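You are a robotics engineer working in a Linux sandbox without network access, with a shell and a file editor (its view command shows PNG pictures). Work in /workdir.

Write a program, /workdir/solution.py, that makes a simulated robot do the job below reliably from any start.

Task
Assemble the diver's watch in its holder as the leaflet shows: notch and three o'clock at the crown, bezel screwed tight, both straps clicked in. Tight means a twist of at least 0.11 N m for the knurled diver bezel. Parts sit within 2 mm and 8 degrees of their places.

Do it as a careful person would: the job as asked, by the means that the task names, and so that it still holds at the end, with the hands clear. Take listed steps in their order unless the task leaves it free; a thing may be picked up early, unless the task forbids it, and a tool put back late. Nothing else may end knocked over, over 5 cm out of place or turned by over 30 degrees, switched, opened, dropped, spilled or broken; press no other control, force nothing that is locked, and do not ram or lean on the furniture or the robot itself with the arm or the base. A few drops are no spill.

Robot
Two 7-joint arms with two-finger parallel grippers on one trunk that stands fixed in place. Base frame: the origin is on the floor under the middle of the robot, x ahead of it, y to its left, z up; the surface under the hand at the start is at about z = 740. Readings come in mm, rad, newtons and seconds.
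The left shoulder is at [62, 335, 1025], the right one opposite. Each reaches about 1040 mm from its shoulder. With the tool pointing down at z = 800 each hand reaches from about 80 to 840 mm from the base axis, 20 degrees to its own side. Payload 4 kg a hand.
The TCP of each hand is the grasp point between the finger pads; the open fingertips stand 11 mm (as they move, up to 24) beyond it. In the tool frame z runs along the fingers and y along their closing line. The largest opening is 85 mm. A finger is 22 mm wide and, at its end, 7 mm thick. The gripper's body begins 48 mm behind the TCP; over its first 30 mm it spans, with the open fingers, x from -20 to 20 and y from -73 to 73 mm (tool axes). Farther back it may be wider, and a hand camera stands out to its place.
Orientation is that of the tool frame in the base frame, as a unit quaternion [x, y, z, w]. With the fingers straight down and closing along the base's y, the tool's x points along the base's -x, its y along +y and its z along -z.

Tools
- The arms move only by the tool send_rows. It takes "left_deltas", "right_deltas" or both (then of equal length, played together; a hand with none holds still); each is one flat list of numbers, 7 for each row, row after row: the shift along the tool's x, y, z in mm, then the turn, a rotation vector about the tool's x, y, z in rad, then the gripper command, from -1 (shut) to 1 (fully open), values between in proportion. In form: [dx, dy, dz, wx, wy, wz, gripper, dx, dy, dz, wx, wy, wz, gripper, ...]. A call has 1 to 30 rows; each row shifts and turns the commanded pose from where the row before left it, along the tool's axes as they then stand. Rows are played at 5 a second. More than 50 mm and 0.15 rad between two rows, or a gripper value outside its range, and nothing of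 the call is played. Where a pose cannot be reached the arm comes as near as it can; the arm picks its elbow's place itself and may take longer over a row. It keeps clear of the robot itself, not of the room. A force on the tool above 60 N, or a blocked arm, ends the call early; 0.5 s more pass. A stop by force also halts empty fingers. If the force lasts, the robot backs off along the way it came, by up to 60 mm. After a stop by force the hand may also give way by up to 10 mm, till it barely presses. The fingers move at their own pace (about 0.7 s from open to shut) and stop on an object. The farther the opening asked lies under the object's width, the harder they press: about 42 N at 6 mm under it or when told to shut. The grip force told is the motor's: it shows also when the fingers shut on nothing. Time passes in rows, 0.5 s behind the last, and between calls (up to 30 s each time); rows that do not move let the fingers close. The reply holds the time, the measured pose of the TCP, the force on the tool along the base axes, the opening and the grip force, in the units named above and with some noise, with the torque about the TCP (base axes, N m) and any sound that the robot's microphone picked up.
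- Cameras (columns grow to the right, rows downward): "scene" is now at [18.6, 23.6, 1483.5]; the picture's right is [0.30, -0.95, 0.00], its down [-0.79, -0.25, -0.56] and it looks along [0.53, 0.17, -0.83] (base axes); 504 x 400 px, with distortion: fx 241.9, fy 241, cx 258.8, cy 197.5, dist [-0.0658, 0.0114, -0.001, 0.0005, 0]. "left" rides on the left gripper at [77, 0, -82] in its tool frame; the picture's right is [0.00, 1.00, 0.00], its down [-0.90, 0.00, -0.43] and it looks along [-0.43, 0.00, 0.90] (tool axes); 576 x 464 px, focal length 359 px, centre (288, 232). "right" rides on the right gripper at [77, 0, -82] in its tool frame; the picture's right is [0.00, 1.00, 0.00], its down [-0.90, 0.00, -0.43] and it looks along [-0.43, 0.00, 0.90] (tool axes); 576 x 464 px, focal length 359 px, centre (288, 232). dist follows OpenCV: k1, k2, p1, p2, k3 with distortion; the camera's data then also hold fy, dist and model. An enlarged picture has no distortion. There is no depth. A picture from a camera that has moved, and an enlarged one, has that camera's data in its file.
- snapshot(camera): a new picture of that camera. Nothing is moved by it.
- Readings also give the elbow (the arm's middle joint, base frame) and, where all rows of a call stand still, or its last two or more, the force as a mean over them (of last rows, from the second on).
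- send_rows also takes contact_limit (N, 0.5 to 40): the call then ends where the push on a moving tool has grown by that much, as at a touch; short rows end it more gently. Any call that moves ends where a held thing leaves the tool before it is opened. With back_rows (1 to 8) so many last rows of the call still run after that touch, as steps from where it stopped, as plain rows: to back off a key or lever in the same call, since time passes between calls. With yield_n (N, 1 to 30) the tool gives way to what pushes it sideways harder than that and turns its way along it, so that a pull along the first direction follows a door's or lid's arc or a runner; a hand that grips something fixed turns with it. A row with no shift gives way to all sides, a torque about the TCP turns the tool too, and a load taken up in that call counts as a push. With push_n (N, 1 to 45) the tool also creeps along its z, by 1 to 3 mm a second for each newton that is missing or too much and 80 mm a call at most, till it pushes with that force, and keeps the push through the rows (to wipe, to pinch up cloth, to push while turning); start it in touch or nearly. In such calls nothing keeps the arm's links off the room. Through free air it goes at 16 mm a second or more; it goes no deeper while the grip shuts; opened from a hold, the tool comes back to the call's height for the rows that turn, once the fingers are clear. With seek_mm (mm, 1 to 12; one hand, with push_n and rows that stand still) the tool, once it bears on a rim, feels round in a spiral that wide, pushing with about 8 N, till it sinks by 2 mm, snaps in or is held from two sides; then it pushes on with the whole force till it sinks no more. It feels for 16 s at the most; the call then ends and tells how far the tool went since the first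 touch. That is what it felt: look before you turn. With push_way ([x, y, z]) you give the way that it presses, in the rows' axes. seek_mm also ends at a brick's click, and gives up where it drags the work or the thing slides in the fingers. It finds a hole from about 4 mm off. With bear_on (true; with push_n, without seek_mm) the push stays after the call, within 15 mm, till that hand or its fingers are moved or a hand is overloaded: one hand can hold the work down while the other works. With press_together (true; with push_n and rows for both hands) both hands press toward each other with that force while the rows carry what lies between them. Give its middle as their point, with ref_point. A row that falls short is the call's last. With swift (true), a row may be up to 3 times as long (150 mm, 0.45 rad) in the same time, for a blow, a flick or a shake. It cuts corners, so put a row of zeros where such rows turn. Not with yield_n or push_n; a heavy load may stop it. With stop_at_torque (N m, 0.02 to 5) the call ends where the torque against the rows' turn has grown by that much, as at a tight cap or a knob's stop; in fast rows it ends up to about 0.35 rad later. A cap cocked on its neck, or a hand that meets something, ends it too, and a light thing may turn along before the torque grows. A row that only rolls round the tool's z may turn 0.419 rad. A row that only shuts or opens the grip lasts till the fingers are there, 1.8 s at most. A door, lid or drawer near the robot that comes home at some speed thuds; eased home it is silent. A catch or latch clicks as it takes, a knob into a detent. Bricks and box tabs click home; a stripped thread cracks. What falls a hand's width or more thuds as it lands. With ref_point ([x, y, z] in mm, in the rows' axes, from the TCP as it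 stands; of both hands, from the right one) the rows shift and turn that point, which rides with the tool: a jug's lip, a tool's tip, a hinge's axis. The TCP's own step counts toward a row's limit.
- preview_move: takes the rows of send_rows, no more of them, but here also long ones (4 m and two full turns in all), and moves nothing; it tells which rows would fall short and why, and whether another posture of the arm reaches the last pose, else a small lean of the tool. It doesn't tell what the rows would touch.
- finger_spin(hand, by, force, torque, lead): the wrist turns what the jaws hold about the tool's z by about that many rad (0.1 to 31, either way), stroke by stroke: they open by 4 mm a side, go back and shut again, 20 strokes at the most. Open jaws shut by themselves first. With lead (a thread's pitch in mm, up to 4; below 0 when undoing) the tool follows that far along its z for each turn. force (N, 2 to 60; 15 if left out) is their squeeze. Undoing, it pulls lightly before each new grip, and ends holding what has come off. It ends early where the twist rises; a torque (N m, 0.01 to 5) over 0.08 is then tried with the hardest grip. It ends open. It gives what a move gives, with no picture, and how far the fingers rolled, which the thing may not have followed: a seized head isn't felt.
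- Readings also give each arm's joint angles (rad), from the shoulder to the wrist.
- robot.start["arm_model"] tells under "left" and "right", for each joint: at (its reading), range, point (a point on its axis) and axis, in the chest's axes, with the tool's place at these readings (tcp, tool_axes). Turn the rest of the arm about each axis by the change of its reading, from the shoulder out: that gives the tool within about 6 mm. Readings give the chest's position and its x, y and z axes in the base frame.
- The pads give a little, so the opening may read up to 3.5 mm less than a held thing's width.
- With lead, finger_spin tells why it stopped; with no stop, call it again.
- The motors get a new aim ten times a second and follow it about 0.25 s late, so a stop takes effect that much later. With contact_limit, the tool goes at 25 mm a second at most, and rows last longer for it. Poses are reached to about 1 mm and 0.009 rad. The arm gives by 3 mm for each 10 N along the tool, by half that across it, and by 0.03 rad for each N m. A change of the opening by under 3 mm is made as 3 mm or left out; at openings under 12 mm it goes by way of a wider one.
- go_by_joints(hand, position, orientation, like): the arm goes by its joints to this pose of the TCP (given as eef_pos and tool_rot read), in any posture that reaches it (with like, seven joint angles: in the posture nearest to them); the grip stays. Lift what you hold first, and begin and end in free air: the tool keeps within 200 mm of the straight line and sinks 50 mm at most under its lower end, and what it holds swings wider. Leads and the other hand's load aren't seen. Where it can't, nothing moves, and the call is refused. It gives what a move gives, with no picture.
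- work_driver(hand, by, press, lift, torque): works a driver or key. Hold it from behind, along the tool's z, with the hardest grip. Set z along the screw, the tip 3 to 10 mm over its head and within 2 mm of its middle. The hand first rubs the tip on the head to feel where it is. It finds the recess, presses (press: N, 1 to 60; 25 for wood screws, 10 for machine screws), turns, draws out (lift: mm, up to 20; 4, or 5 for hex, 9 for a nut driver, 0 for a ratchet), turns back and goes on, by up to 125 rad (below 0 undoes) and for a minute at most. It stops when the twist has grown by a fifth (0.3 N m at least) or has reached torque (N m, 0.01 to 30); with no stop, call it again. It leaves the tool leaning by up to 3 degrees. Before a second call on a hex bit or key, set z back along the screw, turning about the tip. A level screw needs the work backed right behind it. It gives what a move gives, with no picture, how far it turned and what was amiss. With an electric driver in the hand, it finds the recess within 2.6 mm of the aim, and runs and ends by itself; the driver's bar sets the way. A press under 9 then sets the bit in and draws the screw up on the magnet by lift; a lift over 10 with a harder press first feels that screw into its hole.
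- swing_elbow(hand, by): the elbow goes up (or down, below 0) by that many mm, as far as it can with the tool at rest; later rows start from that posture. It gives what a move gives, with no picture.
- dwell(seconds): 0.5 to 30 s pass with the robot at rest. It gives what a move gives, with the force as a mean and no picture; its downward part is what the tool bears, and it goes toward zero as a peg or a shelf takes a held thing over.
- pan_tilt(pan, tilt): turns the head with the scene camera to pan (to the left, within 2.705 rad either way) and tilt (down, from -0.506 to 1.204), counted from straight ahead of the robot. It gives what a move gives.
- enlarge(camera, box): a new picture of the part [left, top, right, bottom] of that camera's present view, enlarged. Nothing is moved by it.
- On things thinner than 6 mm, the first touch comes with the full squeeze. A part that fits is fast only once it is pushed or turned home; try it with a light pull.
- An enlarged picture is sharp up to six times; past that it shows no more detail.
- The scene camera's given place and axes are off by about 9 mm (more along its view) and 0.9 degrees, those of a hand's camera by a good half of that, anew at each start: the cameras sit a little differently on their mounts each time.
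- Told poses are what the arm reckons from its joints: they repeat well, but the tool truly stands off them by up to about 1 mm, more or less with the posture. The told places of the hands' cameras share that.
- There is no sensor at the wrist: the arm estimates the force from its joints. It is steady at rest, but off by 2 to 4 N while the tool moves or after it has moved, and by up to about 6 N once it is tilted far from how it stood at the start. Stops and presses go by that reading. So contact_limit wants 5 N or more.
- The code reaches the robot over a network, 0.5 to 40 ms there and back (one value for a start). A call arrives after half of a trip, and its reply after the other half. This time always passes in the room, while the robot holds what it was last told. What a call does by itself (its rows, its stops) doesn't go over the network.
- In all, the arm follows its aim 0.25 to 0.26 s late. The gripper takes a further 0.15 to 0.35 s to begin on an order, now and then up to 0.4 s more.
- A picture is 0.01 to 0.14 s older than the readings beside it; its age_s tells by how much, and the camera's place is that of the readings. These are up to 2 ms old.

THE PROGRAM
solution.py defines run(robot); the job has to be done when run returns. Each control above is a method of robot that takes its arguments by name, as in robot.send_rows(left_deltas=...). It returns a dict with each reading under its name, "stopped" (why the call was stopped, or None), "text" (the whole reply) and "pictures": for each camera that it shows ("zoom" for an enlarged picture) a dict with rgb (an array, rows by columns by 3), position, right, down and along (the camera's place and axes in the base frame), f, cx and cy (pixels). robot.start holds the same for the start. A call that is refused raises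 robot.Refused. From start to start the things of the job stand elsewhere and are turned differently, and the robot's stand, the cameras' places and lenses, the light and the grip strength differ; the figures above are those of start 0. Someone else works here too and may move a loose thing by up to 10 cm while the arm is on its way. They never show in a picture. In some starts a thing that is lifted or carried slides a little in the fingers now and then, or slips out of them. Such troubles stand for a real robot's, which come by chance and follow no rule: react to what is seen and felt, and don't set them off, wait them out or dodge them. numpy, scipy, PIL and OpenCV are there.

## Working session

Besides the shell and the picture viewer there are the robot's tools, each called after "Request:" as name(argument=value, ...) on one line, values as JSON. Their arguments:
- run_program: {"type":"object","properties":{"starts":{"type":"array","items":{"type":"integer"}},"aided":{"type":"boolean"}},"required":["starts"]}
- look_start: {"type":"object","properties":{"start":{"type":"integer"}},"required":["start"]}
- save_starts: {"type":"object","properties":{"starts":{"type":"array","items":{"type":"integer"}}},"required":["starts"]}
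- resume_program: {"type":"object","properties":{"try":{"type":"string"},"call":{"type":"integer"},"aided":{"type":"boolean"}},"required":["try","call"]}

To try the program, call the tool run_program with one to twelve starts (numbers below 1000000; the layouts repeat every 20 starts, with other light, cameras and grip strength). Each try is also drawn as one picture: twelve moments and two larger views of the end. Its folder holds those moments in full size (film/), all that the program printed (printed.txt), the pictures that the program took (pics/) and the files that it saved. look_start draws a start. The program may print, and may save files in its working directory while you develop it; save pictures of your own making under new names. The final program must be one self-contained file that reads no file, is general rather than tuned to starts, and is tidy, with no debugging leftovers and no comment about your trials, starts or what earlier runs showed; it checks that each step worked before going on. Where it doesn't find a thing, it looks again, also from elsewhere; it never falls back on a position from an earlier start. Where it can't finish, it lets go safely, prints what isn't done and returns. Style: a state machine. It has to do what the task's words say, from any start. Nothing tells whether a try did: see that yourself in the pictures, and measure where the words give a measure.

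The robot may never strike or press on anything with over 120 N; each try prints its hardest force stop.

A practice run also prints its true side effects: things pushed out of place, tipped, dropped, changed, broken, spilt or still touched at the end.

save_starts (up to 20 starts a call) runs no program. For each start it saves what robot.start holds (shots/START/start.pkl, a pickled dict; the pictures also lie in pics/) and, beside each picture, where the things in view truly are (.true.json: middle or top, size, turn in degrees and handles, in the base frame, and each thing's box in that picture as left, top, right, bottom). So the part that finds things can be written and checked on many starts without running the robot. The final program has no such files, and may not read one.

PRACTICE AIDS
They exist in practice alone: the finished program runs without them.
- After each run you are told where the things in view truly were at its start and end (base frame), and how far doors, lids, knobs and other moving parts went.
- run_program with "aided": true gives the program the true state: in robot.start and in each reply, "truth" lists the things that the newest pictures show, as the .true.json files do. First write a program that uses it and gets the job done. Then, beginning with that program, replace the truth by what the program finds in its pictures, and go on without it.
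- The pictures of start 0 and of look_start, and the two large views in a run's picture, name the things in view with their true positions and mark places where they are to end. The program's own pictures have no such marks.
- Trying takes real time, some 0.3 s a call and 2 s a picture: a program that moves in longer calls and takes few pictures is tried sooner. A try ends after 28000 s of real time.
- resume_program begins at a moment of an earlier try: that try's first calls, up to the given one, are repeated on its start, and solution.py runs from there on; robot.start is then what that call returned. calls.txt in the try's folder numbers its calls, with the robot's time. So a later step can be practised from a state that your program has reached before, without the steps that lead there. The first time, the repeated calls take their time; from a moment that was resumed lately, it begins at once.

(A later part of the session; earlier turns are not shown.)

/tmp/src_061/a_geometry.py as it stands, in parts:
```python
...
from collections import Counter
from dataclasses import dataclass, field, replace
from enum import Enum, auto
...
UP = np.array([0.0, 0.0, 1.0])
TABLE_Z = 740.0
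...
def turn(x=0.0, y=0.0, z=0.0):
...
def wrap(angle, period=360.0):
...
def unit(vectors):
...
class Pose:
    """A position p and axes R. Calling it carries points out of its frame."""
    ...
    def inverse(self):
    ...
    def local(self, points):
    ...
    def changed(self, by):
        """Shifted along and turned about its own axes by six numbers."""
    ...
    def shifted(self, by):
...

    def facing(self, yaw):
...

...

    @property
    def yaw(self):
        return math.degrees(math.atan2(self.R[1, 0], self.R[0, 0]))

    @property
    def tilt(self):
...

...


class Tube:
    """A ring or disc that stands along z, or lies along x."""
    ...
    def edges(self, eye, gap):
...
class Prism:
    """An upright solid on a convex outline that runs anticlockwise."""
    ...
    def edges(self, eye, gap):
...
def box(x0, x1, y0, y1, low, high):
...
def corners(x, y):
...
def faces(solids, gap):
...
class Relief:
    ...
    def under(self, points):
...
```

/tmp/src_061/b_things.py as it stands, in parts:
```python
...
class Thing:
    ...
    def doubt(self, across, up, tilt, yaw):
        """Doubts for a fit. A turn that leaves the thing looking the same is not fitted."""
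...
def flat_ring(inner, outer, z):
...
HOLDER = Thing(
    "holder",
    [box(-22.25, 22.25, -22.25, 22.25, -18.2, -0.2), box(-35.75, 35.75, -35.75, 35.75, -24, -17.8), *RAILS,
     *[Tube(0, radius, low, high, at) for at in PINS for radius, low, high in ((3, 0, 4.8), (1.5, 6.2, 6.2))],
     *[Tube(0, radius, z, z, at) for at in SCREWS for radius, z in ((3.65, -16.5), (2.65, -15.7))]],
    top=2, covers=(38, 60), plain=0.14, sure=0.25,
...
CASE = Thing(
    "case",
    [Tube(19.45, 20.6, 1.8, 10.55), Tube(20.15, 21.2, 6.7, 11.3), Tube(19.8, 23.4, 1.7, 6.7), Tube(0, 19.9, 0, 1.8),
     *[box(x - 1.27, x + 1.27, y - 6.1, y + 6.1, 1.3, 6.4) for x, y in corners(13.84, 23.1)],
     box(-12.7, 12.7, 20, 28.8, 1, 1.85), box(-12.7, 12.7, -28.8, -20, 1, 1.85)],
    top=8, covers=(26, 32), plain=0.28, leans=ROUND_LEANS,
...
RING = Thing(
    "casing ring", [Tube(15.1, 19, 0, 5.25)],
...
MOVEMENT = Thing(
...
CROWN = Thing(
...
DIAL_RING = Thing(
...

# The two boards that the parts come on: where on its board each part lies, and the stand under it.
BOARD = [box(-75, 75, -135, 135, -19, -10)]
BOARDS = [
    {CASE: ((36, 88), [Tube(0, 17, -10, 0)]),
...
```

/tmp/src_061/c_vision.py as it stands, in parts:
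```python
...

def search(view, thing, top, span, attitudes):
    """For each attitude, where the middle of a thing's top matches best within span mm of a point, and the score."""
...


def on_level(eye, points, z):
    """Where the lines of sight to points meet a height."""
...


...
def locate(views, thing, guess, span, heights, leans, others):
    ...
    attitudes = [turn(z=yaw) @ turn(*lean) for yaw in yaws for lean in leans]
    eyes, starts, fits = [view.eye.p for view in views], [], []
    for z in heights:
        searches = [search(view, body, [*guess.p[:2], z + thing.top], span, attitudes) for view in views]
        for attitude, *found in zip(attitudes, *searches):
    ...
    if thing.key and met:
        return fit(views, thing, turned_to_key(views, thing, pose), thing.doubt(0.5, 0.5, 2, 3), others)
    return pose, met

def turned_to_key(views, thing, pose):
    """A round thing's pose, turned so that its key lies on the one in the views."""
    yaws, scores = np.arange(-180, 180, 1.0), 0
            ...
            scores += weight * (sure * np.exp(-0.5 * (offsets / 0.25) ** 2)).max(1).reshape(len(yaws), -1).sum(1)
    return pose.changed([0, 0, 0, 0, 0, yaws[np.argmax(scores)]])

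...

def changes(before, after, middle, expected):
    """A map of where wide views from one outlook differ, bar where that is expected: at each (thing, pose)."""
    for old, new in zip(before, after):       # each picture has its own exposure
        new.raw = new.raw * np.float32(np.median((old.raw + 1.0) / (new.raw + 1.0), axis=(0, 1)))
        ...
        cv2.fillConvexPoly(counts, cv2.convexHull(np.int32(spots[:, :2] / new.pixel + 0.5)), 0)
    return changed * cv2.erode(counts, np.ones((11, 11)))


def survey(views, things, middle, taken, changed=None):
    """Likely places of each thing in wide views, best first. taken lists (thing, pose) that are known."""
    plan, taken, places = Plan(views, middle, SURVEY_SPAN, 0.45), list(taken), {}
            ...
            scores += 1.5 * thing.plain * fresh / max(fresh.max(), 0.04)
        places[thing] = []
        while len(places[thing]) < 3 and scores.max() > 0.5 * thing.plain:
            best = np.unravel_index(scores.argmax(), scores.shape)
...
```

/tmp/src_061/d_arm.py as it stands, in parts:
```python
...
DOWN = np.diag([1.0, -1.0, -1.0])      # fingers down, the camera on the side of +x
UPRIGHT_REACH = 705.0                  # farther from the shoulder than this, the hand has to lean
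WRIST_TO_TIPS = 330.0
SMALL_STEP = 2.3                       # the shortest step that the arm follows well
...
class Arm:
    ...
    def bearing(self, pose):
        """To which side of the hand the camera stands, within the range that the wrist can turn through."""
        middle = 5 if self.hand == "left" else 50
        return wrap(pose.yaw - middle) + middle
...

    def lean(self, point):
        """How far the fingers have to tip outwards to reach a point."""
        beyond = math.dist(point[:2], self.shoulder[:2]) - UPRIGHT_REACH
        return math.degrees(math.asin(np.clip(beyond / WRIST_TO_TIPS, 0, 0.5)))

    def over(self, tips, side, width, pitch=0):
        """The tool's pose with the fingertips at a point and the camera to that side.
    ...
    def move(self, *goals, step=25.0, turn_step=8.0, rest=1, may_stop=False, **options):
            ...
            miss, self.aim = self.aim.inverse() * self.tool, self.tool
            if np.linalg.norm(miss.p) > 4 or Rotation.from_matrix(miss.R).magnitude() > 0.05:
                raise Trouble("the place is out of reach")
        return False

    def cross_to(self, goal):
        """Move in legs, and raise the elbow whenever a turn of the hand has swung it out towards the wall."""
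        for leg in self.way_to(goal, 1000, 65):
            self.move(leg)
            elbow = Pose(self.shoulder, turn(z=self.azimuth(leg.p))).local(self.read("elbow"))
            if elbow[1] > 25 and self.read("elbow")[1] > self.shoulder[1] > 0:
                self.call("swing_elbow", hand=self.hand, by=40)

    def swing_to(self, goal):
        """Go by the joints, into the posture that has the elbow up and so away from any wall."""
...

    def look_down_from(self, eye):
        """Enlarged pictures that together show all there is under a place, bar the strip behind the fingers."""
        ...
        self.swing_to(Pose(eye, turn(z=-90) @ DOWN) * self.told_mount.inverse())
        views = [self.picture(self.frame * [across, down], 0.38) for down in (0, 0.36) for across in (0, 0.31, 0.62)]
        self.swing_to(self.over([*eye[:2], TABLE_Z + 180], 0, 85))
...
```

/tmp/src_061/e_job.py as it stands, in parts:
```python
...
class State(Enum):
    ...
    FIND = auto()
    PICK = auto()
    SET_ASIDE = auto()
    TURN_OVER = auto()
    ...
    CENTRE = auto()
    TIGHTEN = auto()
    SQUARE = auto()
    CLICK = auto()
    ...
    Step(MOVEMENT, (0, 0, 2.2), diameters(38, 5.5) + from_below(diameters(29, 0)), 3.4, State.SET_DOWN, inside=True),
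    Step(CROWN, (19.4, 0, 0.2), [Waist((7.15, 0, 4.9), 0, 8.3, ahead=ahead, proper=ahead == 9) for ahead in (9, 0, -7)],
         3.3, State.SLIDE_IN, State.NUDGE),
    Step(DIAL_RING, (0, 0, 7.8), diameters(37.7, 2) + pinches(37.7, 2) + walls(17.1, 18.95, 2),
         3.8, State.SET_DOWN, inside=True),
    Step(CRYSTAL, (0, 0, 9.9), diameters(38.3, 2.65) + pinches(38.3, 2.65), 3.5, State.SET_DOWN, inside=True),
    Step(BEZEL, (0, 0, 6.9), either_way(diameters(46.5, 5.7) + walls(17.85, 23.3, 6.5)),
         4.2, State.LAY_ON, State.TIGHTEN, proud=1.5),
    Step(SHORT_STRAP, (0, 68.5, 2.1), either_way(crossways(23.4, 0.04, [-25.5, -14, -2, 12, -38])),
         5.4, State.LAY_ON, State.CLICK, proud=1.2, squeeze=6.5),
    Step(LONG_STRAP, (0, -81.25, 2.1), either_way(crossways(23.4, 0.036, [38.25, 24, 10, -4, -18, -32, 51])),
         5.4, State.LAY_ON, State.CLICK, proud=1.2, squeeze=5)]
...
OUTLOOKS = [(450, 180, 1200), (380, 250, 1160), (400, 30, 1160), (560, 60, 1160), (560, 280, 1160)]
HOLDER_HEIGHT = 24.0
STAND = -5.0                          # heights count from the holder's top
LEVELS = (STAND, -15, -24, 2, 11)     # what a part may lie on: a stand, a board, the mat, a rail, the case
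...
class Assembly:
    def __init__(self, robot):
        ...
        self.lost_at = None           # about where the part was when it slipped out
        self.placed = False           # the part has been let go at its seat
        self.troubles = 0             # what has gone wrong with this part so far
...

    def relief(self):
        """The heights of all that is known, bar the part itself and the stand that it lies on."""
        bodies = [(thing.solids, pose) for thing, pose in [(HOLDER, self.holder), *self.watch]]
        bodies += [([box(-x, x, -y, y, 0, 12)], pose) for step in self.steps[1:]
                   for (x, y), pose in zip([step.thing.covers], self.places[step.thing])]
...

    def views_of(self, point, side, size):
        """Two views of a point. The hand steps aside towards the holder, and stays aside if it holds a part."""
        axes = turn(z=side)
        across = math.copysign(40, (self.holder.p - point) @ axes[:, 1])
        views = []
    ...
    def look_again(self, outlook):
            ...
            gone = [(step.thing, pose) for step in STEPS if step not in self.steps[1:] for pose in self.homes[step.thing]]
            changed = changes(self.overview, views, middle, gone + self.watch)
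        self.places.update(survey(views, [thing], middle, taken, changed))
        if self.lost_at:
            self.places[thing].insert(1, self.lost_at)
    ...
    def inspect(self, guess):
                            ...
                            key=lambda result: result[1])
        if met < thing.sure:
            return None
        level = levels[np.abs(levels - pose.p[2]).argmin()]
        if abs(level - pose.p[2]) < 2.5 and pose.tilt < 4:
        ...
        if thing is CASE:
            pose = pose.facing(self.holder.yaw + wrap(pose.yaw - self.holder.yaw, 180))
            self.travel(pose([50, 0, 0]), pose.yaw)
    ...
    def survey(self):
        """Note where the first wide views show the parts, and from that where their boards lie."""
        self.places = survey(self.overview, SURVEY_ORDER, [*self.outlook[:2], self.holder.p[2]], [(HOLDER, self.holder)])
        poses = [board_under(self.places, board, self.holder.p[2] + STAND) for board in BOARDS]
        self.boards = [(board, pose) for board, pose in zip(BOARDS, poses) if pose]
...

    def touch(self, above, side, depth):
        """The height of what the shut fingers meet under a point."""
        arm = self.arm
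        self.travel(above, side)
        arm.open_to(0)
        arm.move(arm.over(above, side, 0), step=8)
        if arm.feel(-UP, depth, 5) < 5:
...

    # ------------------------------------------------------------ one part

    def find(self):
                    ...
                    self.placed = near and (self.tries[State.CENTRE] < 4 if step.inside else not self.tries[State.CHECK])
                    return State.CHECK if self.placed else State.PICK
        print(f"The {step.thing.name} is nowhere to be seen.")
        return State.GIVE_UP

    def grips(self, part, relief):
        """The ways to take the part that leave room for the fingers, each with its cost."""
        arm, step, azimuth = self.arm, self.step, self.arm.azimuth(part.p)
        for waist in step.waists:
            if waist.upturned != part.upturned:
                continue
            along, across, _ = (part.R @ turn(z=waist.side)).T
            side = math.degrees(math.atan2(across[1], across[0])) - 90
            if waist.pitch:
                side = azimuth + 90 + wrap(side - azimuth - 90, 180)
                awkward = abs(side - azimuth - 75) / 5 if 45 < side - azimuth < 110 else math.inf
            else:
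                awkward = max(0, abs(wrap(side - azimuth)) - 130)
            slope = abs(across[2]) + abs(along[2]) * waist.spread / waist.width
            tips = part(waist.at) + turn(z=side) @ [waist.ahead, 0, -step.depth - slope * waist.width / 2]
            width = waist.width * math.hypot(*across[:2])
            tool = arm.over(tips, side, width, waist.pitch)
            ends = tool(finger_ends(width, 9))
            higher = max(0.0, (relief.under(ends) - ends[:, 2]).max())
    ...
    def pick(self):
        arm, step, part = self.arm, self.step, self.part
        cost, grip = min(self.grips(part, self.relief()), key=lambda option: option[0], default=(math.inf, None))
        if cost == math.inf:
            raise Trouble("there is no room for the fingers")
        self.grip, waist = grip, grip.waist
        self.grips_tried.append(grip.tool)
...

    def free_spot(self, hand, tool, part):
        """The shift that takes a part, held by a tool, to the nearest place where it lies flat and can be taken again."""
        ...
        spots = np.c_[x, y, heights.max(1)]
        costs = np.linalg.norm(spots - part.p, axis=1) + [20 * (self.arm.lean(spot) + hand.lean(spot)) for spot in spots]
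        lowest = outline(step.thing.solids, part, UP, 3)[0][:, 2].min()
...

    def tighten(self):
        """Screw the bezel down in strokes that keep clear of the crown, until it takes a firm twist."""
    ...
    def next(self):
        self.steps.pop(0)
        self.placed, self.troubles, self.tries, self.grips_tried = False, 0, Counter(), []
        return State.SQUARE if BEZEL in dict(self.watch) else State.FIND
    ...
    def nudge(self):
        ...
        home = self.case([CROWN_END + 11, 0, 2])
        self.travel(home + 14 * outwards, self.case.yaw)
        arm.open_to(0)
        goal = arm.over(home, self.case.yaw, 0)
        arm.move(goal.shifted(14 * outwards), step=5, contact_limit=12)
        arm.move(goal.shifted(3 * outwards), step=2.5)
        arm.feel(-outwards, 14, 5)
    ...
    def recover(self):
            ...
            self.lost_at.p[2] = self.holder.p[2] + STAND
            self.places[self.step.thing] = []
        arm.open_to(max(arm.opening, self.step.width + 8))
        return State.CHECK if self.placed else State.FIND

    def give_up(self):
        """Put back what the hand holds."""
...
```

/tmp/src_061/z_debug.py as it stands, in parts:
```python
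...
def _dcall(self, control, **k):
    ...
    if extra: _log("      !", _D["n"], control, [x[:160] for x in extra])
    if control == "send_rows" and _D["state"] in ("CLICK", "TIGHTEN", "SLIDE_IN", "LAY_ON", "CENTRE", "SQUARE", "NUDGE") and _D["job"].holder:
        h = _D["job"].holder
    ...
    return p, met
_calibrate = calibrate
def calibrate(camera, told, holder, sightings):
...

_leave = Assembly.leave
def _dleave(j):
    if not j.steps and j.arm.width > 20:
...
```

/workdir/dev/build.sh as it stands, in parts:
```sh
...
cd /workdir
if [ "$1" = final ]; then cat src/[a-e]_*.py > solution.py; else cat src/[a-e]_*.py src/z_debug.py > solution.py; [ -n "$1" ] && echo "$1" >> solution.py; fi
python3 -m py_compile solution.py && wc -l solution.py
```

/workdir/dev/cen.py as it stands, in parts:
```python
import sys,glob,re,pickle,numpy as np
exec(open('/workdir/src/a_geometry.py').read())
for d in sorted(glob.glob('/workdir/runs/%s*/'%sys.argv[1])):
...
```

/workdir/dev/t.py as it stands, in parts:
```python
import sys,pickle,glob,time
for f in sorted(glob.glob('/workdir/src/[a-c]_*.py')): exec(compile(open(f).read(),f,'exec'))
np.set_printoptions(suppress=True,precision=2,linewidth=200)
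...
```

View /tmp/m.png

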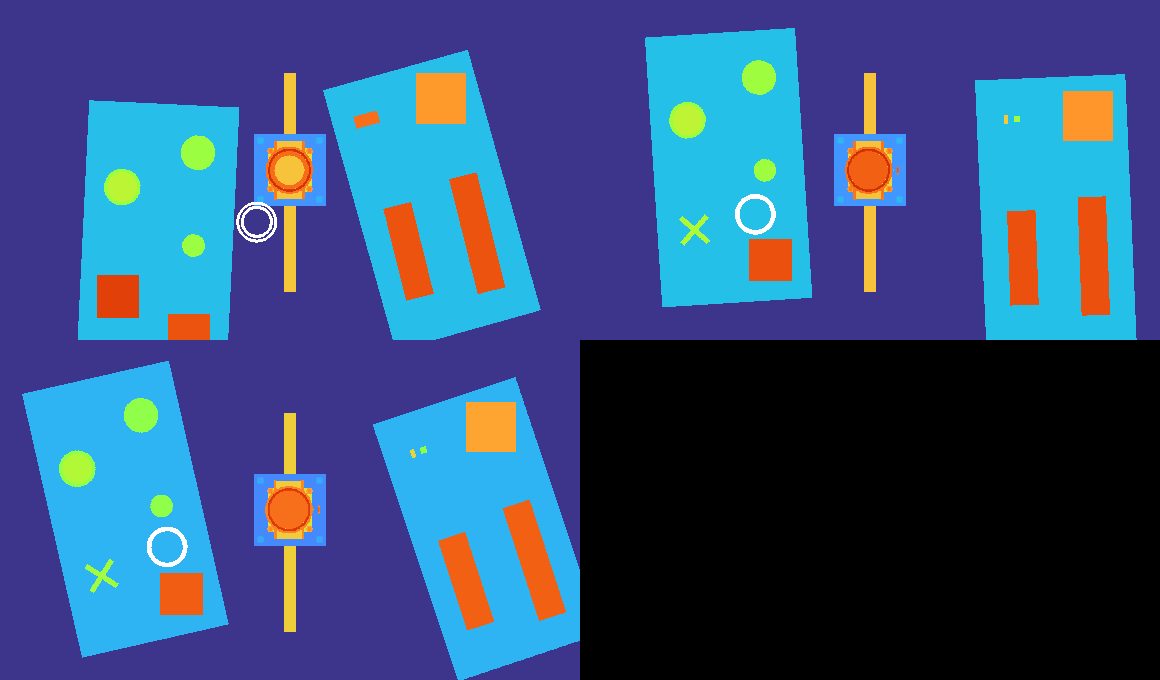

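```bash
cd /workdir; cat > /tmp/ed1.py <<'E'
exec(open('/workdir/dev/e.py').read())
A,B,C,D,J='a_geometry.py','b_things.py','c_vision.py','d_arm.py','e_job.py'
# ---- arm
sub(D,'''UPRIGHT_REACH = 705.0                  # farther from the shoulder than this, the hand has to lean
''','''UPRIGHT_REACH = (245.0, 705.0)         # nearer to the shoulder or farther from it, the hand has to lean
WRIST_TURN = 140.0                     # how far to either side of the arm's direction the camera can stand
''')
sub(D,'middle = 5 if self.hand','middle = -15 if self.hand')
between(D,'    def lean(self','    def over(','''    def lean(self, point):
        """How far the fingers have to tip outwards to reach a point."""
        away = math.dist(point[:2], self.shoulder[:2])
        return math.degrees(math.asin(np.clip((away - np.clip(away, *UPRIGHT_REACH)) / WRIST_TO_TIPS, -0.5, 0.5)))

''')
sub(D,'''            if np.linalg.norm(miss.p) > 4 or Rotation.from_matrix(miss.R).magnitude() > 0.05:
                raise''','''            if not may_stop and (np.linalg.norm(miss.p) > 4 or Rotation.from_matrix(miss.R).magnitude() > 0.05):
                raise''')
between(D,'    def cross_to(','    def swing_to(','''    def cross_to(self, goal):
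        """Move in legs, and raise the elbow whenever a turn of the hand has swung it out towards the wall."""
        for leg in self.way_to(goal, 1000, 48):
            elbow = Pose(self.shoulder, turn(z=self.azimuth(self.tool.p))).local(self.read("elbow"))
            if elbow[1] > 20 and self.hand == "left" and self.tool.tilt < 30:
                self.call("swing_elbow", hand=self.hand, by=40)
            self.move(leg)

''')
between(D,'    def look_down_from(','        views = [self.picture','''    def unwind(self):
        """Lift the empty hand and give the arm its usual posture."""
        self.shift(UP * max(0, TABLE_Z + 150 - self.tips[2]), step=12, may_stop=True)
        self.open_to(85)
        self.swing_to(self.over(self.tips + UP * 30, 0, 85))

    def look_down_from(self, eye):
        """Enlarged pictures that together show all there is under a place, bar the strip behind the fingers."""
        self.rise(TABLE_Z + 150 - self.tips[2])
        self.open_to(85)
        self.swing_to(Pose(eye, turn(z=-90) @ DOWN) * self.told_mount.inverse())
''')
# ---- things
sub(A,'from dataclasses import','from copy import copy\nfrom dataclasses import')
sub(B,'''

# The two boards''','''

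def underside(thing, tints, key=()):
    """How a thing looks when it lies upside down."""
    solids = [copy(solid) for solid in thing.solids]
    for solid in solids:
        solid.low, solid.high = thing.height - solid.high, thing.height - solid.low
    return replace(thing, solids=solids, top=thing.height, tints=tints, key=list(key), blank=[])


UNDERSIDES = {
    CASE: underside(CASE, CASE.tints, [Prism(mark.corners, 10, 10) for mark in CASE.key]),
    RING: underside(RING, RING.tints),
    MOVEMENT: underside(MOVEMENT, [("blue", flat_ring(16.5, 18.5, 0.8), flat_ring(0, 12, 5.5) + flat_ring(22, 24, 0.8))]),
    BEZEL: underside(BEZEL, [("blue", flat_ring(18, 19.3, 1.1), flat_ring(0, 15, 1.1) + flat_ring(25, 28, 7.3))])}

# The two boards''')
# ---- vision
between(C,'def search(','def on_level(','''def search(view, thing, top, span, attitudes, lookalikes=()):
    """For each attitude, where the middle of a thing's top matches best within span mm of a point, and the score."""
    plan = Plan([view], top, span + thing.reach + 8, 0.3)
    for scores in plan.match(thing, attitudes, max(0.45, thing.reach / 70), view):
        cells = plan.cells(scores)
        scores[np.linalg.norm(cells - top, axis=2) > span] = 0
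        for point in lookalikes:
            scores[np.linalg.norm(cells - on_level(plan.eye, point, top[2]), axis=2) < 4.5] = 0
        yield cells.reshape(-1, 3)[scores.argmax()], scores.max()


''')
sub(C,'''    eyes, starts, fits = [view.eye.p for view in views], [], []
''','''    lookalikes = [pose([0, 0, other.top]) for other, pose in others if thing.clear and other is DIAL_RING]
    eyes, starts, fits = [view.eye.p for view in views], [], []
''')
sub(C,'z + thing.top], span, attitudes) for view','z + thing.top], span, attitudes, lookalikes) for view')
sub(C,'''        return fit(views, thing, turned_to_key(views, thing, pose), thing.doubt(0.5, 0.5, 2, 3), others)
''','''        pose, score = turned_to_key(views, thing, pose)
        return fit(views, thing, pose, thing.doubt(0.5, 0.5, 2, 3), others) if score > 0 else (pose, 0.0)
''')
sub(C,'''turned so that its key lies on the one in the views."""''','''turned so that its key lies on the one in the views, and how well it does."""''')
sub(C,'yaws[np.argmax(scores)]])','yaws[np.argmax(scores)]]), scores.max()')
between(C,'def changes(','    for old, new in zip','''def changes(before, after, middle, expected):
    """A map of where wide views from one outlook differ, bar at each expected (thing, pose), and where they do most."""
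''')
sub(C,'''    return changed * cv2.erode(counts, np.ones((11, 11)))
''','''    changed *= cv2.erode(counts, np.ones((11, 11)))
    blots = cv2.GaussianBlur(changed, (0, 0), 5)
    return changed, new.cells(blots).reshape(-1, 3)[blots.argmax()] if blots.max() > 0.06 else None
''')
sub(C,'def survey(views, things, middle, taken, changed=None):','def survey(views, things, middle, taken, bounds=(-np.inf, np.inf), changed=None):')
sub(C,'''        places[thing] = []
''','''        scores[((cells[..., :2] < bounds[0]) | (cells[..., :2] > bounds[1])).any(2)] = 0
        places[thing] = []
''')
# ---- job
sub(J,'''    PICK = auto()
''','''    STIR = auto()
    PICK = auto()
    DRAG = auto()
''')
sub(J,'''    TIGHTEN = auto()
''','''    FEEL = auto()
    TIGHTEN = auto()
''')
sub(J,'''    Step(CROWN, (19.4, 0, 0.2), [Waist((7.15, 0, 4.9), 0, 8.3, ahead=ahead, proper=ahead == 9) for ahead in (9, 0, -7)],
''','''    Step(CROWN, (19.4, 0, 0.2), [Waist((7.15, 0, 4.9), side, 8.3, side / 9, sign * ahead, proper=ahead == 9)
                                 for side, sign in ((0, 1), (180, -1)) for ahead in (9, 0, -7)],
''')
sub(J,'pinches(38.3, 2.65), 3.5, State.SET_DOWN, inside=True)','pinches(38.3, 2.65), 3.5, State.SET_DOWN, State.FEEL, inside=True)')
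sub(J,'either_way(crossways(23.4, 0.04, [-25.5, -14, -2, 12, -38])),','crossways(23.4, 0.04, [-25.5, -14, -2, 12, -38]),')
sub(J,'either_way(crossways(23.4, 0.036, [38.25, 24, 10, -4, -18, -32, 51])),','crossways(23.4, 0.036, [38.25, 24, 10, -4, -18, -32, 51]),')
sub(J,'''HOLDER_HEIGHT = 24.0
''','''BENCH = np.array([(-260, -340), (165, 290)])          # round the holder, clear of leaflet, wall and other work
HOLDER_HEIGHT = 24.0
''')
sub(J,'''        self.placed = False           # the part''','''        self.stray = None             # where the wide views show something that was not there at first
        self.placed = False           # the part''')
sub(J,'''    def relief(self):''','''    @property
    def bench(self):
        return self.holder.p[:2] + BENCH

    def relief(self):''')
sub(J,'''        bodies += [([box(-x, x, -y, y, 0, 12)], pose) for''','''        bodies += [([box(-x, x, -y, y, 0, step.thing.height + 3)], pose) for''')
sub(J,'''    def views_of(self''','''    def reach_down(self, tips, side):
        """Bring the shut fingers to a point from above."""
        self.travel(tips, side)
        self.arm.open_to(0)
        self.arm.move(self.arm.over(tips, side, 0), step=5, contact_limit=12)

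    def touch(self, above, side, depth):
        """The height of what the shut fingers meet under a point."""
        self.reach_down(above, side)
        if self.arm.feel(-UP, depth, 5) < 5:
            raise Trouble("the fingers met nothing")
        return self.arm.tips[2]

    def views_of(self''')
s=open('/workdir/src/'+J).read(); i=s.rindex('    def touch(self'); j=s.index('    # ------------------------------------------------------------ one part')
open('/workdir/src/'+J,'w').write(s[:i]+s[j:])
sub(J,'''        axes = turn(z=side)
        across''','''        azimuth = self.arm.azimuth(point)
        side = azimuth + np.clip(wrap(side - azimuth), -WRIST_TURN + 10, WRIST_TURN - 10)
        axes = turn(z=side)
        across''')
sub(J,'''            changed = changes(self.overview, views, middle, gone + self.watch)
        self.places.update(survey(views, [thing], middle, taken, changed))
''','''            changed, self.stray = changes(self.overview, views, middle, gone + self.watch)
        self.places.update(survey(views, [thing], middle, taken, self.bench, changed))
''')
sub(J,'''        if met < thing.sure:
            return None
        level =''','''        if self.troubles and thing in UNDERSIDES:
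            back, back_met = locate(views, UNDERSIDES[thing], guess, span, levels, [(0, 0)] + thing.leans, self.watch)
            if back_met > max(1.2 * met, thing.sure):
                return back * Pose(UP * thing.height, turn(x=180))
        if met < thing.sure:
            return None
        level =''')
sub(J,'pose = pose.facing(self.holder.yaw + wrap(pose.yaw - self.holder.yaw, 180))','pose = pose.facing(wrap(pose.yaw + 50, 180) - 50)')
sub(J,'''        self.places = survey(self.overview, SURVEY_ORDER, [*self.outlook[:2], self.holder.p[2]], [(HOLDER, self.holder)])
''','''        middle = [*self.outlook[:2], self.holder.p[2]]
        self.places = survey(self.overview, SURVEY_ORDER, middle, [(HOLDER, self.holder)], self.bench)
''')
sub(J,'''                    return State.CHECK if self.placed else State.PICK
        print(f"The {step.thing.name} is nowhere to be seen.")
        return State.GIVE_UP
''','''                    return State.CHECK if self.placed else State.PICK
            if self.stray is not None and outlook and self.tries[State.STIR] < 3:
                return State.STIR
        print(f"The {step.thing.name} is nowhere to be seen.")
        return State.GIVE_UP

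    def stir(self):
        """What looks like no part may be one that stands on end: sweep over that place to make it lie down."""
        spot, self.stray = self.stray, None
        self.part = Pose(spot)
        relief, first = self.relief(), -90 + 45 * self.tries[State.STIR]
        spot = on_level(np.array(self.outlook), spot, relief.under(spot) + 5)
        if (spot[:2] > self.bench[0]).all() and (spot[:2] < self.bench[1]).all():
            lane = faces([box(-15, 15, -30, 30, 0, 0)], 1)
            heights = {side: max(relief.under(Pose(spot, turn(z=side))(lane)).max() + 2, spot[2] + 7)
                       for side in range(first - 90, first + 90, 15)}
            side = min(heights, key=lambda side: heights[side] + abs(side - first) / 50)
            across = turn(z=side) @ [0, 20, 0]
            self.reach_down([*(spot - across)[:2], heights[side]], side)
            self.arm.shift(2 * across, step=5, contact_limit=6, may_stop=True)
        return State.FIND
''')
sub(J,'''            if waist.pitch:
                side = azimuth + 90 + wrap(side - azimuth - 90, 180)
                awkward = abs(side - azimuth - 75) / 5 if 45 < side - azimuth < 110 else math.inf
            else:
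                awkward = max(0, abs(wrap(side - azimuth)) - 130)
''','''            swing = wrap(side - azimuth - 90, 180) + 90 if waist.pitch else wrap(side - azimuth)
            if not (45 < swing < 110 if waist.pitch else abs(swing) < WRIST_TURN):
                continue
            side, awkward = azimuth + swing, abs(swing - 75) / 5 if waist.pitch else max(0, abs(swing) - 120) / 2
''')
sub(J,'''        cost, grip = min(self.grips(part, self.relief()), key=lambda option: option[0], default=(math.inf, None))
        if cost == math.inf:
            raise Trouble("there is no room for the fingers")
''','''        cost, grip = min(self.grips(part, self.relief()), key=lambda option: option[0], default=(math.inf, None))
        if cost > 200:
            return State.DRAG
''')
sub(J,'''    def free_spot(self''','''    def drag(self):
        """Draw a part that is hemmed in to where the fingers have room, with their tips on it or in its hole."""
        arm, thing, relief = self.arm, self.step.thing, self.relief()
        heights = outline(thing.solids, self.part, UP, 3)[0][:, 2]
        flat = Pose([*self.part.p[:2], heights.min()], turn(z=self.part.yaw))
        body, shares = flat(faces(thing.solids, 2)), np.linspace(0.2, 1, 8)[:, None, None]
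        ways = [turn(z=bearing) @ [length, 0, 0] for length in range(20, 80, 10) for bearing in range(0, 360, 15)]
        ways.sort(key=lambda way: np.linalg.norm(way) + 300 * np.abs(relief.under(body + shares * way) - flat.p[2]).mean())
        way = next((way for way in ways if any(self.grips(flat.shifted(way - 7 * unit(way)), relief))), None)
        if way is None or self.tries[State.DRAG] > 3:
            raise Trouble("there is no room for the fingers")
        above = [*flat.p[:2], heights.max() + 5]
        if self.touch(above, wrap(math.degrees(math.atan2(way[1], way[0])) + 45, 180) - 45, 30) < flat.p[2] + 1:
            arm.relax()
        arm.shift(way, step=4, may_stop=True, contact_limit=20)
        self.places[thing], self.grips_tried = [flat.shifted(way)], []
        return State.FIND

    def free_spot(self''')
sub(J,'[20 * (self.arm.lean(spot) + hand.lean(spot)) for','[20 * (abs(self.arm.lean(spot)) + abs(hand.lean(spot))) for')
sub(J,'''    def tighten(self):''','''    def feel(self):
        """The clear crystal looks much like the rings under it, so feel whether it is there, and how high."""
        top, self.placed = self.seat([0, 0, self.step.thing.top]), False
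        if self.touch(top + UP * 8.5, self.holder.yaw, 11.4) < top[2] + 0.7:
            return State.NEXT
        self.part = self.inspect(self.seat)
        if self.part:
            return State.PICK
        if self.tries[State.CENTRE] > 3:
            raise Trouble("it lies askew")
        self.part, self.placed = self.seat.shifted(turn(z=90 * self.tries[State.CENTRE])[:, 0]), True
        return State.CENTRE

    def tighten(self):''')
sub(J,'''        self.travel(above, side)
        arm.open_to(0)
        arm.land(arm.over(above, side, 0))''','''        self.reach_down(above + UP * 3, side)
        arm.land(arm.over(above, side, 0))''')
sub(J,'''        self.travel(home + 14 * outwards, self.case.yaw)
        arm.open_to(0)
        goal = arm.over(home, self.case.yaw, 0)
        arm.move(goal.shifted(14 * outwards), step=5, contact_limit=12)
''','''        self.reach_down(home + 14 * outwards, self.case.yaw)
        goal = arm.over(home, self.case.yaw, 0)
''')
sub(J,'''            self.places[self.step.thing] = []
        arm.open_to(max(arm.opening, self.step.width + 8))
''','''            self.places[self.step.thing] = []
            self.placed = self.step.thing.clear and math.dist(self.lost_at.p[:2], self.seat.p[:2]) < 40
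        arm.open_to(max(arm.opening, self.step.width + 8))
        arm.unwind()
''')
sub(J,'self.placed, self.troubles, self.tries, self.grips_tried = False, 0, Counter(), []','self.placed, self.troubles, self.tries, self.grips_tried, self.stray = False, 0, Counter(), [], None')
Z='z_debug.py'
sub(Z,'''def survey(views, things, middle, taken, changed=None):
    r = _survey(views, things, middle, taken, changed)''','''def survey(views, things, middle, taken, bounds=(-np.inf, np.inf), changed=None):
    r = _survey(views, things, middle, taken, bounds, changed)
    if changed is not None: _log("    stray", _D["job"].stray)''')
sub(Z,'"SQUARE", "NUDGE") and','"SQUARE", "NUDGE", "FEEL", "DRAG", "STIR") and')
sub(Z,'''_calibrate = calibrate''','''_turned = turned_to_key
def turned_to_key(views, thing, pose):
    r = _turned(views, thing, pose); _log("    key", thing.name, "%.1f" % r[1]); return r
_calibrate = calibrate''')
E
python3 /tmp/ed1.py && dev/build.sh && cat > /tmp/t4.py <<'E'
exec(open('dev/t.py').read())
ims=[]
def one(r,ids,thing,xy):
    vs=[lv(r,i) for i in ids]; h=PP(vs[0].d['holder']); levels=h.p[2]+np.array((-5,-15,-24,2,11))
    guess=Pose([*(xy if xy is not None else vs[1].tool.p[:2]),h.p[2]-5],turn(z=-90))
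    t=time.time(); res=[]
    for th in (thing,UNDERSIDES[thing]):
        p,met=locate(vs,th,guess,30,levels,[(0,0)]+thing.leans,[]); res.append((met,p))
        if th.key and met: print('   key',turned_to_key(vs,th,p)[1])
    print(r,ids,thing.name,['%.2f %s'%(m,ps(h.inverse()*p)) for m,p in res],round(time.time()-t),flush=True)
    return cv2.resize(draw(vs[1],[(UNDERSIDES[thing],res[1][1])],1.0),None,fx=.7,fy=.7,interpolation=cv2.INTER_AREA)
from multiprocessing import Pool
jobs=[('052_start0',(3,4),RING,None),('054_start0',(3,4),MOVEMENT,None),('054_start0',(7,8),BEZEL,None),('038_start12',(36,37),CASE,(469,216))]
with Pool(4) as P: ims=P.starmap(one,[j for j in jobs]) if 0 else [one(*j) for j in jobs]
sheet(ims,2)
E
nproc; python3 /tmp/t4.py
```

```text
1987 solution.py
2
052_start0 (3, 4) casing ring ['0.00 [107.75  29.26 -14.34] yaw 67.07 tilt 1.36', '0.72 [107.75  29.26 -14.34] yaw 0.08 tilt 1.36'] 14
   key 20.595147640244182
054_start0 (3, 4) movement ['0.55 [106.48  30.61 -17.4 ] yaw 42.38 tilt 0.39', '0.55 [106.61  30.73 -12.8 ] yaw -0.08 tilt 2.46'] 15
054_start0 (7, 8) bezel ['0.33 [ 254.24 -106.71  -27.28] yaw 0.67 tilt 10.51', '0.44 [ 255.99 -106.62  -23.54] yaw -0.07 tilt 1.59'] 24
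   key 238.80180743104822
   key 181.02341777439315
038_start12 (36, 37) case ['0.26 [-60.86  49.14 -17.7 ] yaw 28.78 tilt 4.44', '0.26 [-60.81  48.95 -17.8 ] yaw -149.11 tilt 8.29'] 33
```

View /tmp/m.png

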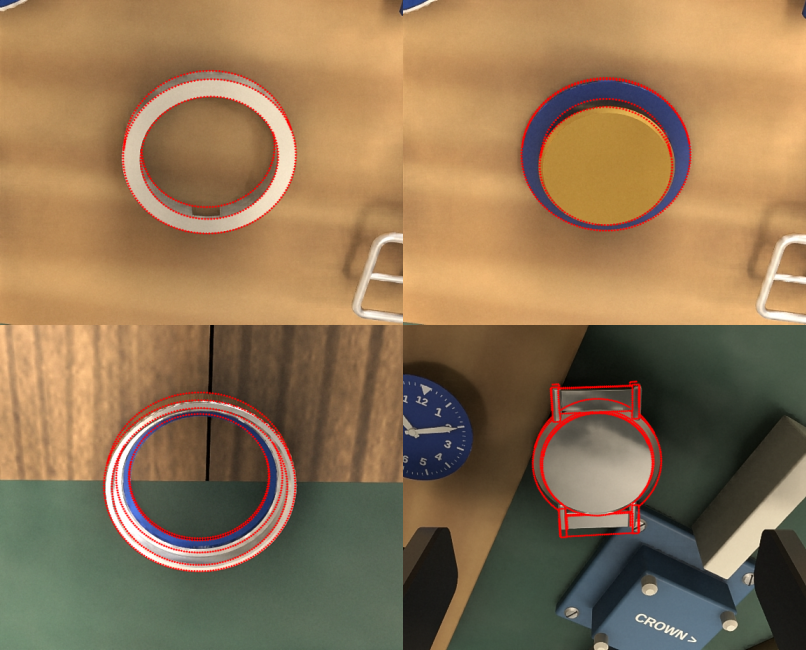

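```bash
cd /workdir; cat > /tmp/t5.py <<'E'
exec(open('dev/t.py').read())
import collections
R=collections.defaultdict(list)
for r in [g[5:] for g in sorted(glob.glob('runs/060_*')+glob.glob('runs/061_*')+glob.glob('runs/055_*'))]:
    for name,ids,p,met,p0,doubt,others,about,state in fits(r):
        th=BY[name]
        if state=='FIND' and th.key and tuple(doubt)[:3]==(0.5,0.5,0.5) and met>th.sure:
            vs=[lv(r,i) for i in ids]; s=turned_to_key(vs,th,PP(p0))[1]
            n=sum(len(m.edges(UP,.6)[0]) for m in th.key)*2
            R[name].append((round(s/n,2),round(met,2),round(PP(p).tilt)))
for k,v in R.items(): print(k,sorted(v)[:12],'median',sorted(v)[len(v)//2],len(v))
print([sum(len(m.edges(UP,.6)[0]) for m in th.key)*2 for th in (CASE,RING,MOVEMENT)])
vs=[lv('038_start12',i) for i in (36,37)]
sheet([cv2.resize(v.raw[40:340,130:450,::-1],None,fx=1.8,fy=1.8,interpolation=cv2.INTER_CUBIC) for v in vs],2)
E
python3 /tmp/t5.py
```

```text
case [(np.float64(0.5), np.float64(0.37), 0), (np.float64(0.5), np.float64(0.42), 12), (np.float64(0.52), np.float64(0.44), 1), (np.float64(0.53), np.float64(0.42), 1), (np.float64(0.53), np.float64(0.42), 1), (np.float64(0.54), np.float64(0.5), 0), (np.float64(0.54), np.float64(0.53), 0), (np.float64(0.55), np.float64(0.44), 1), (np.float64(0.55), np.float64(0.5), 0), (np.float64(0.55), np.float64(0.52), 0), (np.float64(0.55), np.float64(0.54), 0), (np.float64(0.56), np.float64(0.43), 0)] median (np.float64(0.57), np.float64(0.55), 0) 41
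casing ring [(np.float64(0.19), np.float64(0.3), 16), (np.float64(0.42), np.float64(0.51), 34), (np.float64(0.45), np.float64(0.59), 2), (np.float64(0.47), np.float64(0.66), 30), (np.float64(0.51), np.float64(0.71), 0), (np.float64(0.51), np.float64(0.71), 0), (np.float64(0.52), np.float64(0.58), 1), (np.float64(0.53), np.float64(0.7), 1), (np.float64(0.56), np.float64(0.63), 2), (np.float64(0.56), np.float64(0.63), 2), (np.float64(0.57), np.float64(0.61), 1), (np.float64(0.58), np.float64(0.68), 1)] median (np.float64(0.64), np.float64(0.65), 1) 37
movement [(np.float64(0.21), np.float64(0.35), 14), (np.float64(0.45), np.float64(0.5), 32), (np.float64(0.59), np.float64(0.5), 0), (np.float64(0.6), np.float64(0.48), 1), (np.float64(0.6), np.float64(0.48), 16), (np.float64(0.6), np.float64(0.77), 34), (np.float64(0.61), np.float64(0.58), 1), (np.float64(0.62), np.float64(0.59), 4), (np.float64(0.63), np.float64(0.51), 0), (np.float64(0.63), np.float64(0.62), 1), (np.float64(0.64), np.float64(0.59), 0), (np.float64(0.64), np.float64(0.61), 4)] median (np.float64(0.68), np.float64(0.57), 0) 43
[416, 48, 256]
```

View /tmp/m.png

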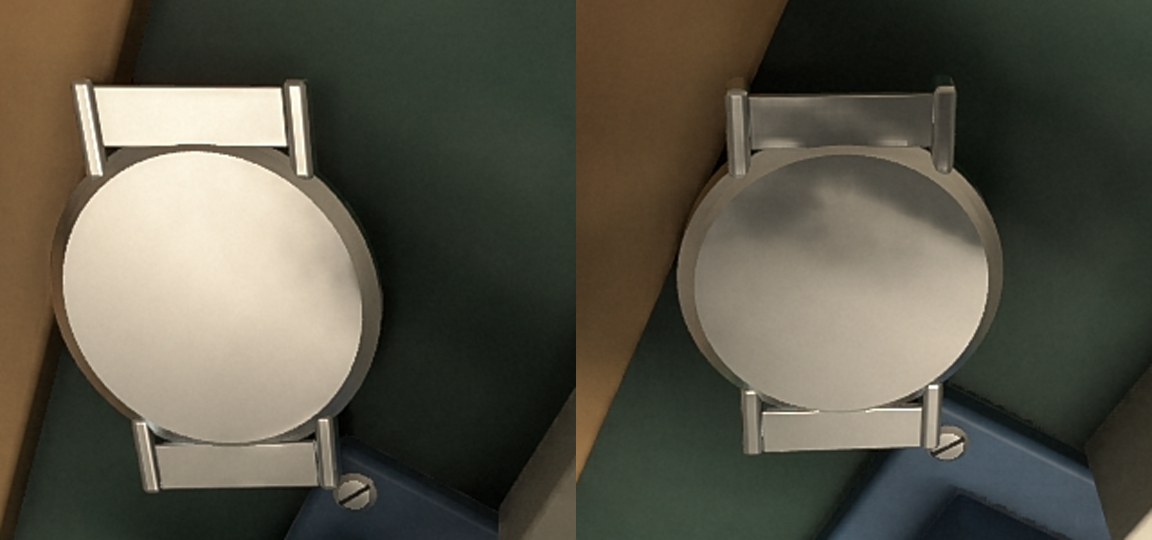

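```bash
cd /workdir; cat > /tmp/t6.py <<'E'
exec(open('dev/t.py').read())
vs=[lv('038_start12',i) for i in (36,37)]
def make(r0,r1,z1,zl,zp,yp0,yp1):
    return replace(UNDERSIDES[CASE],solids=[Tube(0,r0,9,11.3),Tube(0,r1,4.6,z1),*[box(x-1.27,x+1.27,y-6.1,y+6.1,4.9,zl) for x,y in corners(13.84,23.1)],box(-12.7,12.7,yp0,yp1,9.45,zp),box(-12.7,12.7,-yp1,-yp0,9.45,zp)],key=[Prism(m.corners,zl,zl) for m in CASE.key])
par=dict(r0=21.2,r1=23.4,z1=9.6,zl=10,zp=10.3,yp0=21.3,yp1=28.8)
h=PP(vs[0].d['holder']); levels=h.p[2]+np.array((-5,-15,-24,2,11))
th=make(**par)
p,met=locate(vs,th,Pose([469,216,h.p[2]-5],turn(z=-90)),30,levels,[(0,0)]+th.leans,[]); print(ps(p),met)
g=[[vs,p]]
par=tune(make,par,g,rounds=2,fixed=('r1',))
th=make(**par); p,met=fit(vs,th,g[0][1],(1,1,1,2,2,2)); print(ps(p),met)
sheet([draw(v,[(th,p)],1.0) for v in vs],2)
E
python3 /tmp/t6.py
```

```text
[468.87 216.28 743.14] yaw 118.95 tilt 4.85 0.41149317988592377
0 0.491 {'r0': 21.08, 'r1': 23.4, 'z1': 9.72, 'zl': 10.12, 'zp': 10.3, 'yp0': 21.6, 'yp1': 28.92} ['[468.87 216.28 743.14] yaw 118.95 tilt 4.91']
1 0.521 {'r0': 21.0, 'r1': 23.4, 'z1': 9.72, 'zl': 10.12, 'zp': 10.22, 'yp0': 21.6, 'yp1': 29.0} ['[468.87 216.31 743.16] yaw 118.90 tilt 4.75']
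[468.94 216.31 743.26] yaw 118.87 tilt 4.62 0.5248057160053137
```

View /tmp/m.png

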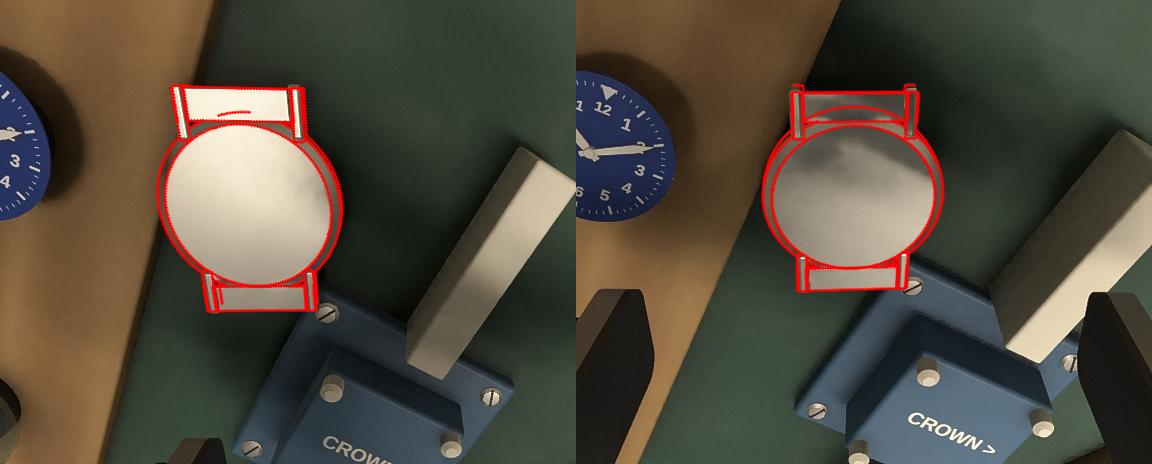

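```bash
cd /workdir; cat > /tmp/ed2.py <<'E'
exec(open('/workdir/dev/e.py').read())
A,B,C,D,J,Z='a_geometry.py','b_things.py','c_vision.py','d_arm.py','e_job.py','z_debug.py'
sub(B,'Tube(0, 19.9, 0, 1.8)','Tube(0, 21, 0, 1.8)')
sub(B,'box(-12.7, 12.7, 20, 28.8, 1, 1.85), box(-12.7, 12.7, -28.8, -20, 1, 1.85)','box(-12.7, 12.7, 21.5, 28.8, 1, 1.85), box(-12.7, 12.7, -28.8, -21.5, 1, 1.85)')
sub(C,'''        pose, score = turned_to_key(views, thing, pose)
        return fit(views, thing, pose, thing.doubt(0.5, 0.5, 2, 3), others) if score > 0 else (pose, 0.0)
''','''        pose, share = turned_to_key(views, thing, pose)
        return fit(views, thing, pose, thing.doubt(0.5, 0.5, 2, 3), others) if share > 0.15 else (pose, 0.0)
''')
sub(C,'and how well it does."""','and the share of it that does."""')
sub(C,'''    return pose.changed([0, 0, 0, 0, 0, yaws[np.argmax(scores)]]), scores.max()''','''    count = len(views) * len(outline(thing.key, pose, views[0].eye.p, 0.6)[0])
    return pose.changed([0, 0, 0, 0, 0, yaws[np.argmax(scores)]]), scores.max() / count''')
sub(Z,'"%.1f" % r[1]','"%.2f" % r[1]')
sub(Z,'''
_leave = Assembly.leave''','''
def _flip(only=(0, 1, 2, 6)):
    done = set(); pick = Assembly.pick
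    def p(j):
        n = len(STEPS) - len(j.steps); s = pick(j)
        if n in only and n not in done and s is j.step.put:
            done.add(n); j.troubles = 1; _log("  FLIP"); return State.TURN_OVER
        return s
    Assembly.pick = p

_leave = Assembly.leave''')
E
python3 /tmp/ed2.py; dev/build.sh "_stress(drops=1, only=range(9))"
```

```text
1998 solution.py
```

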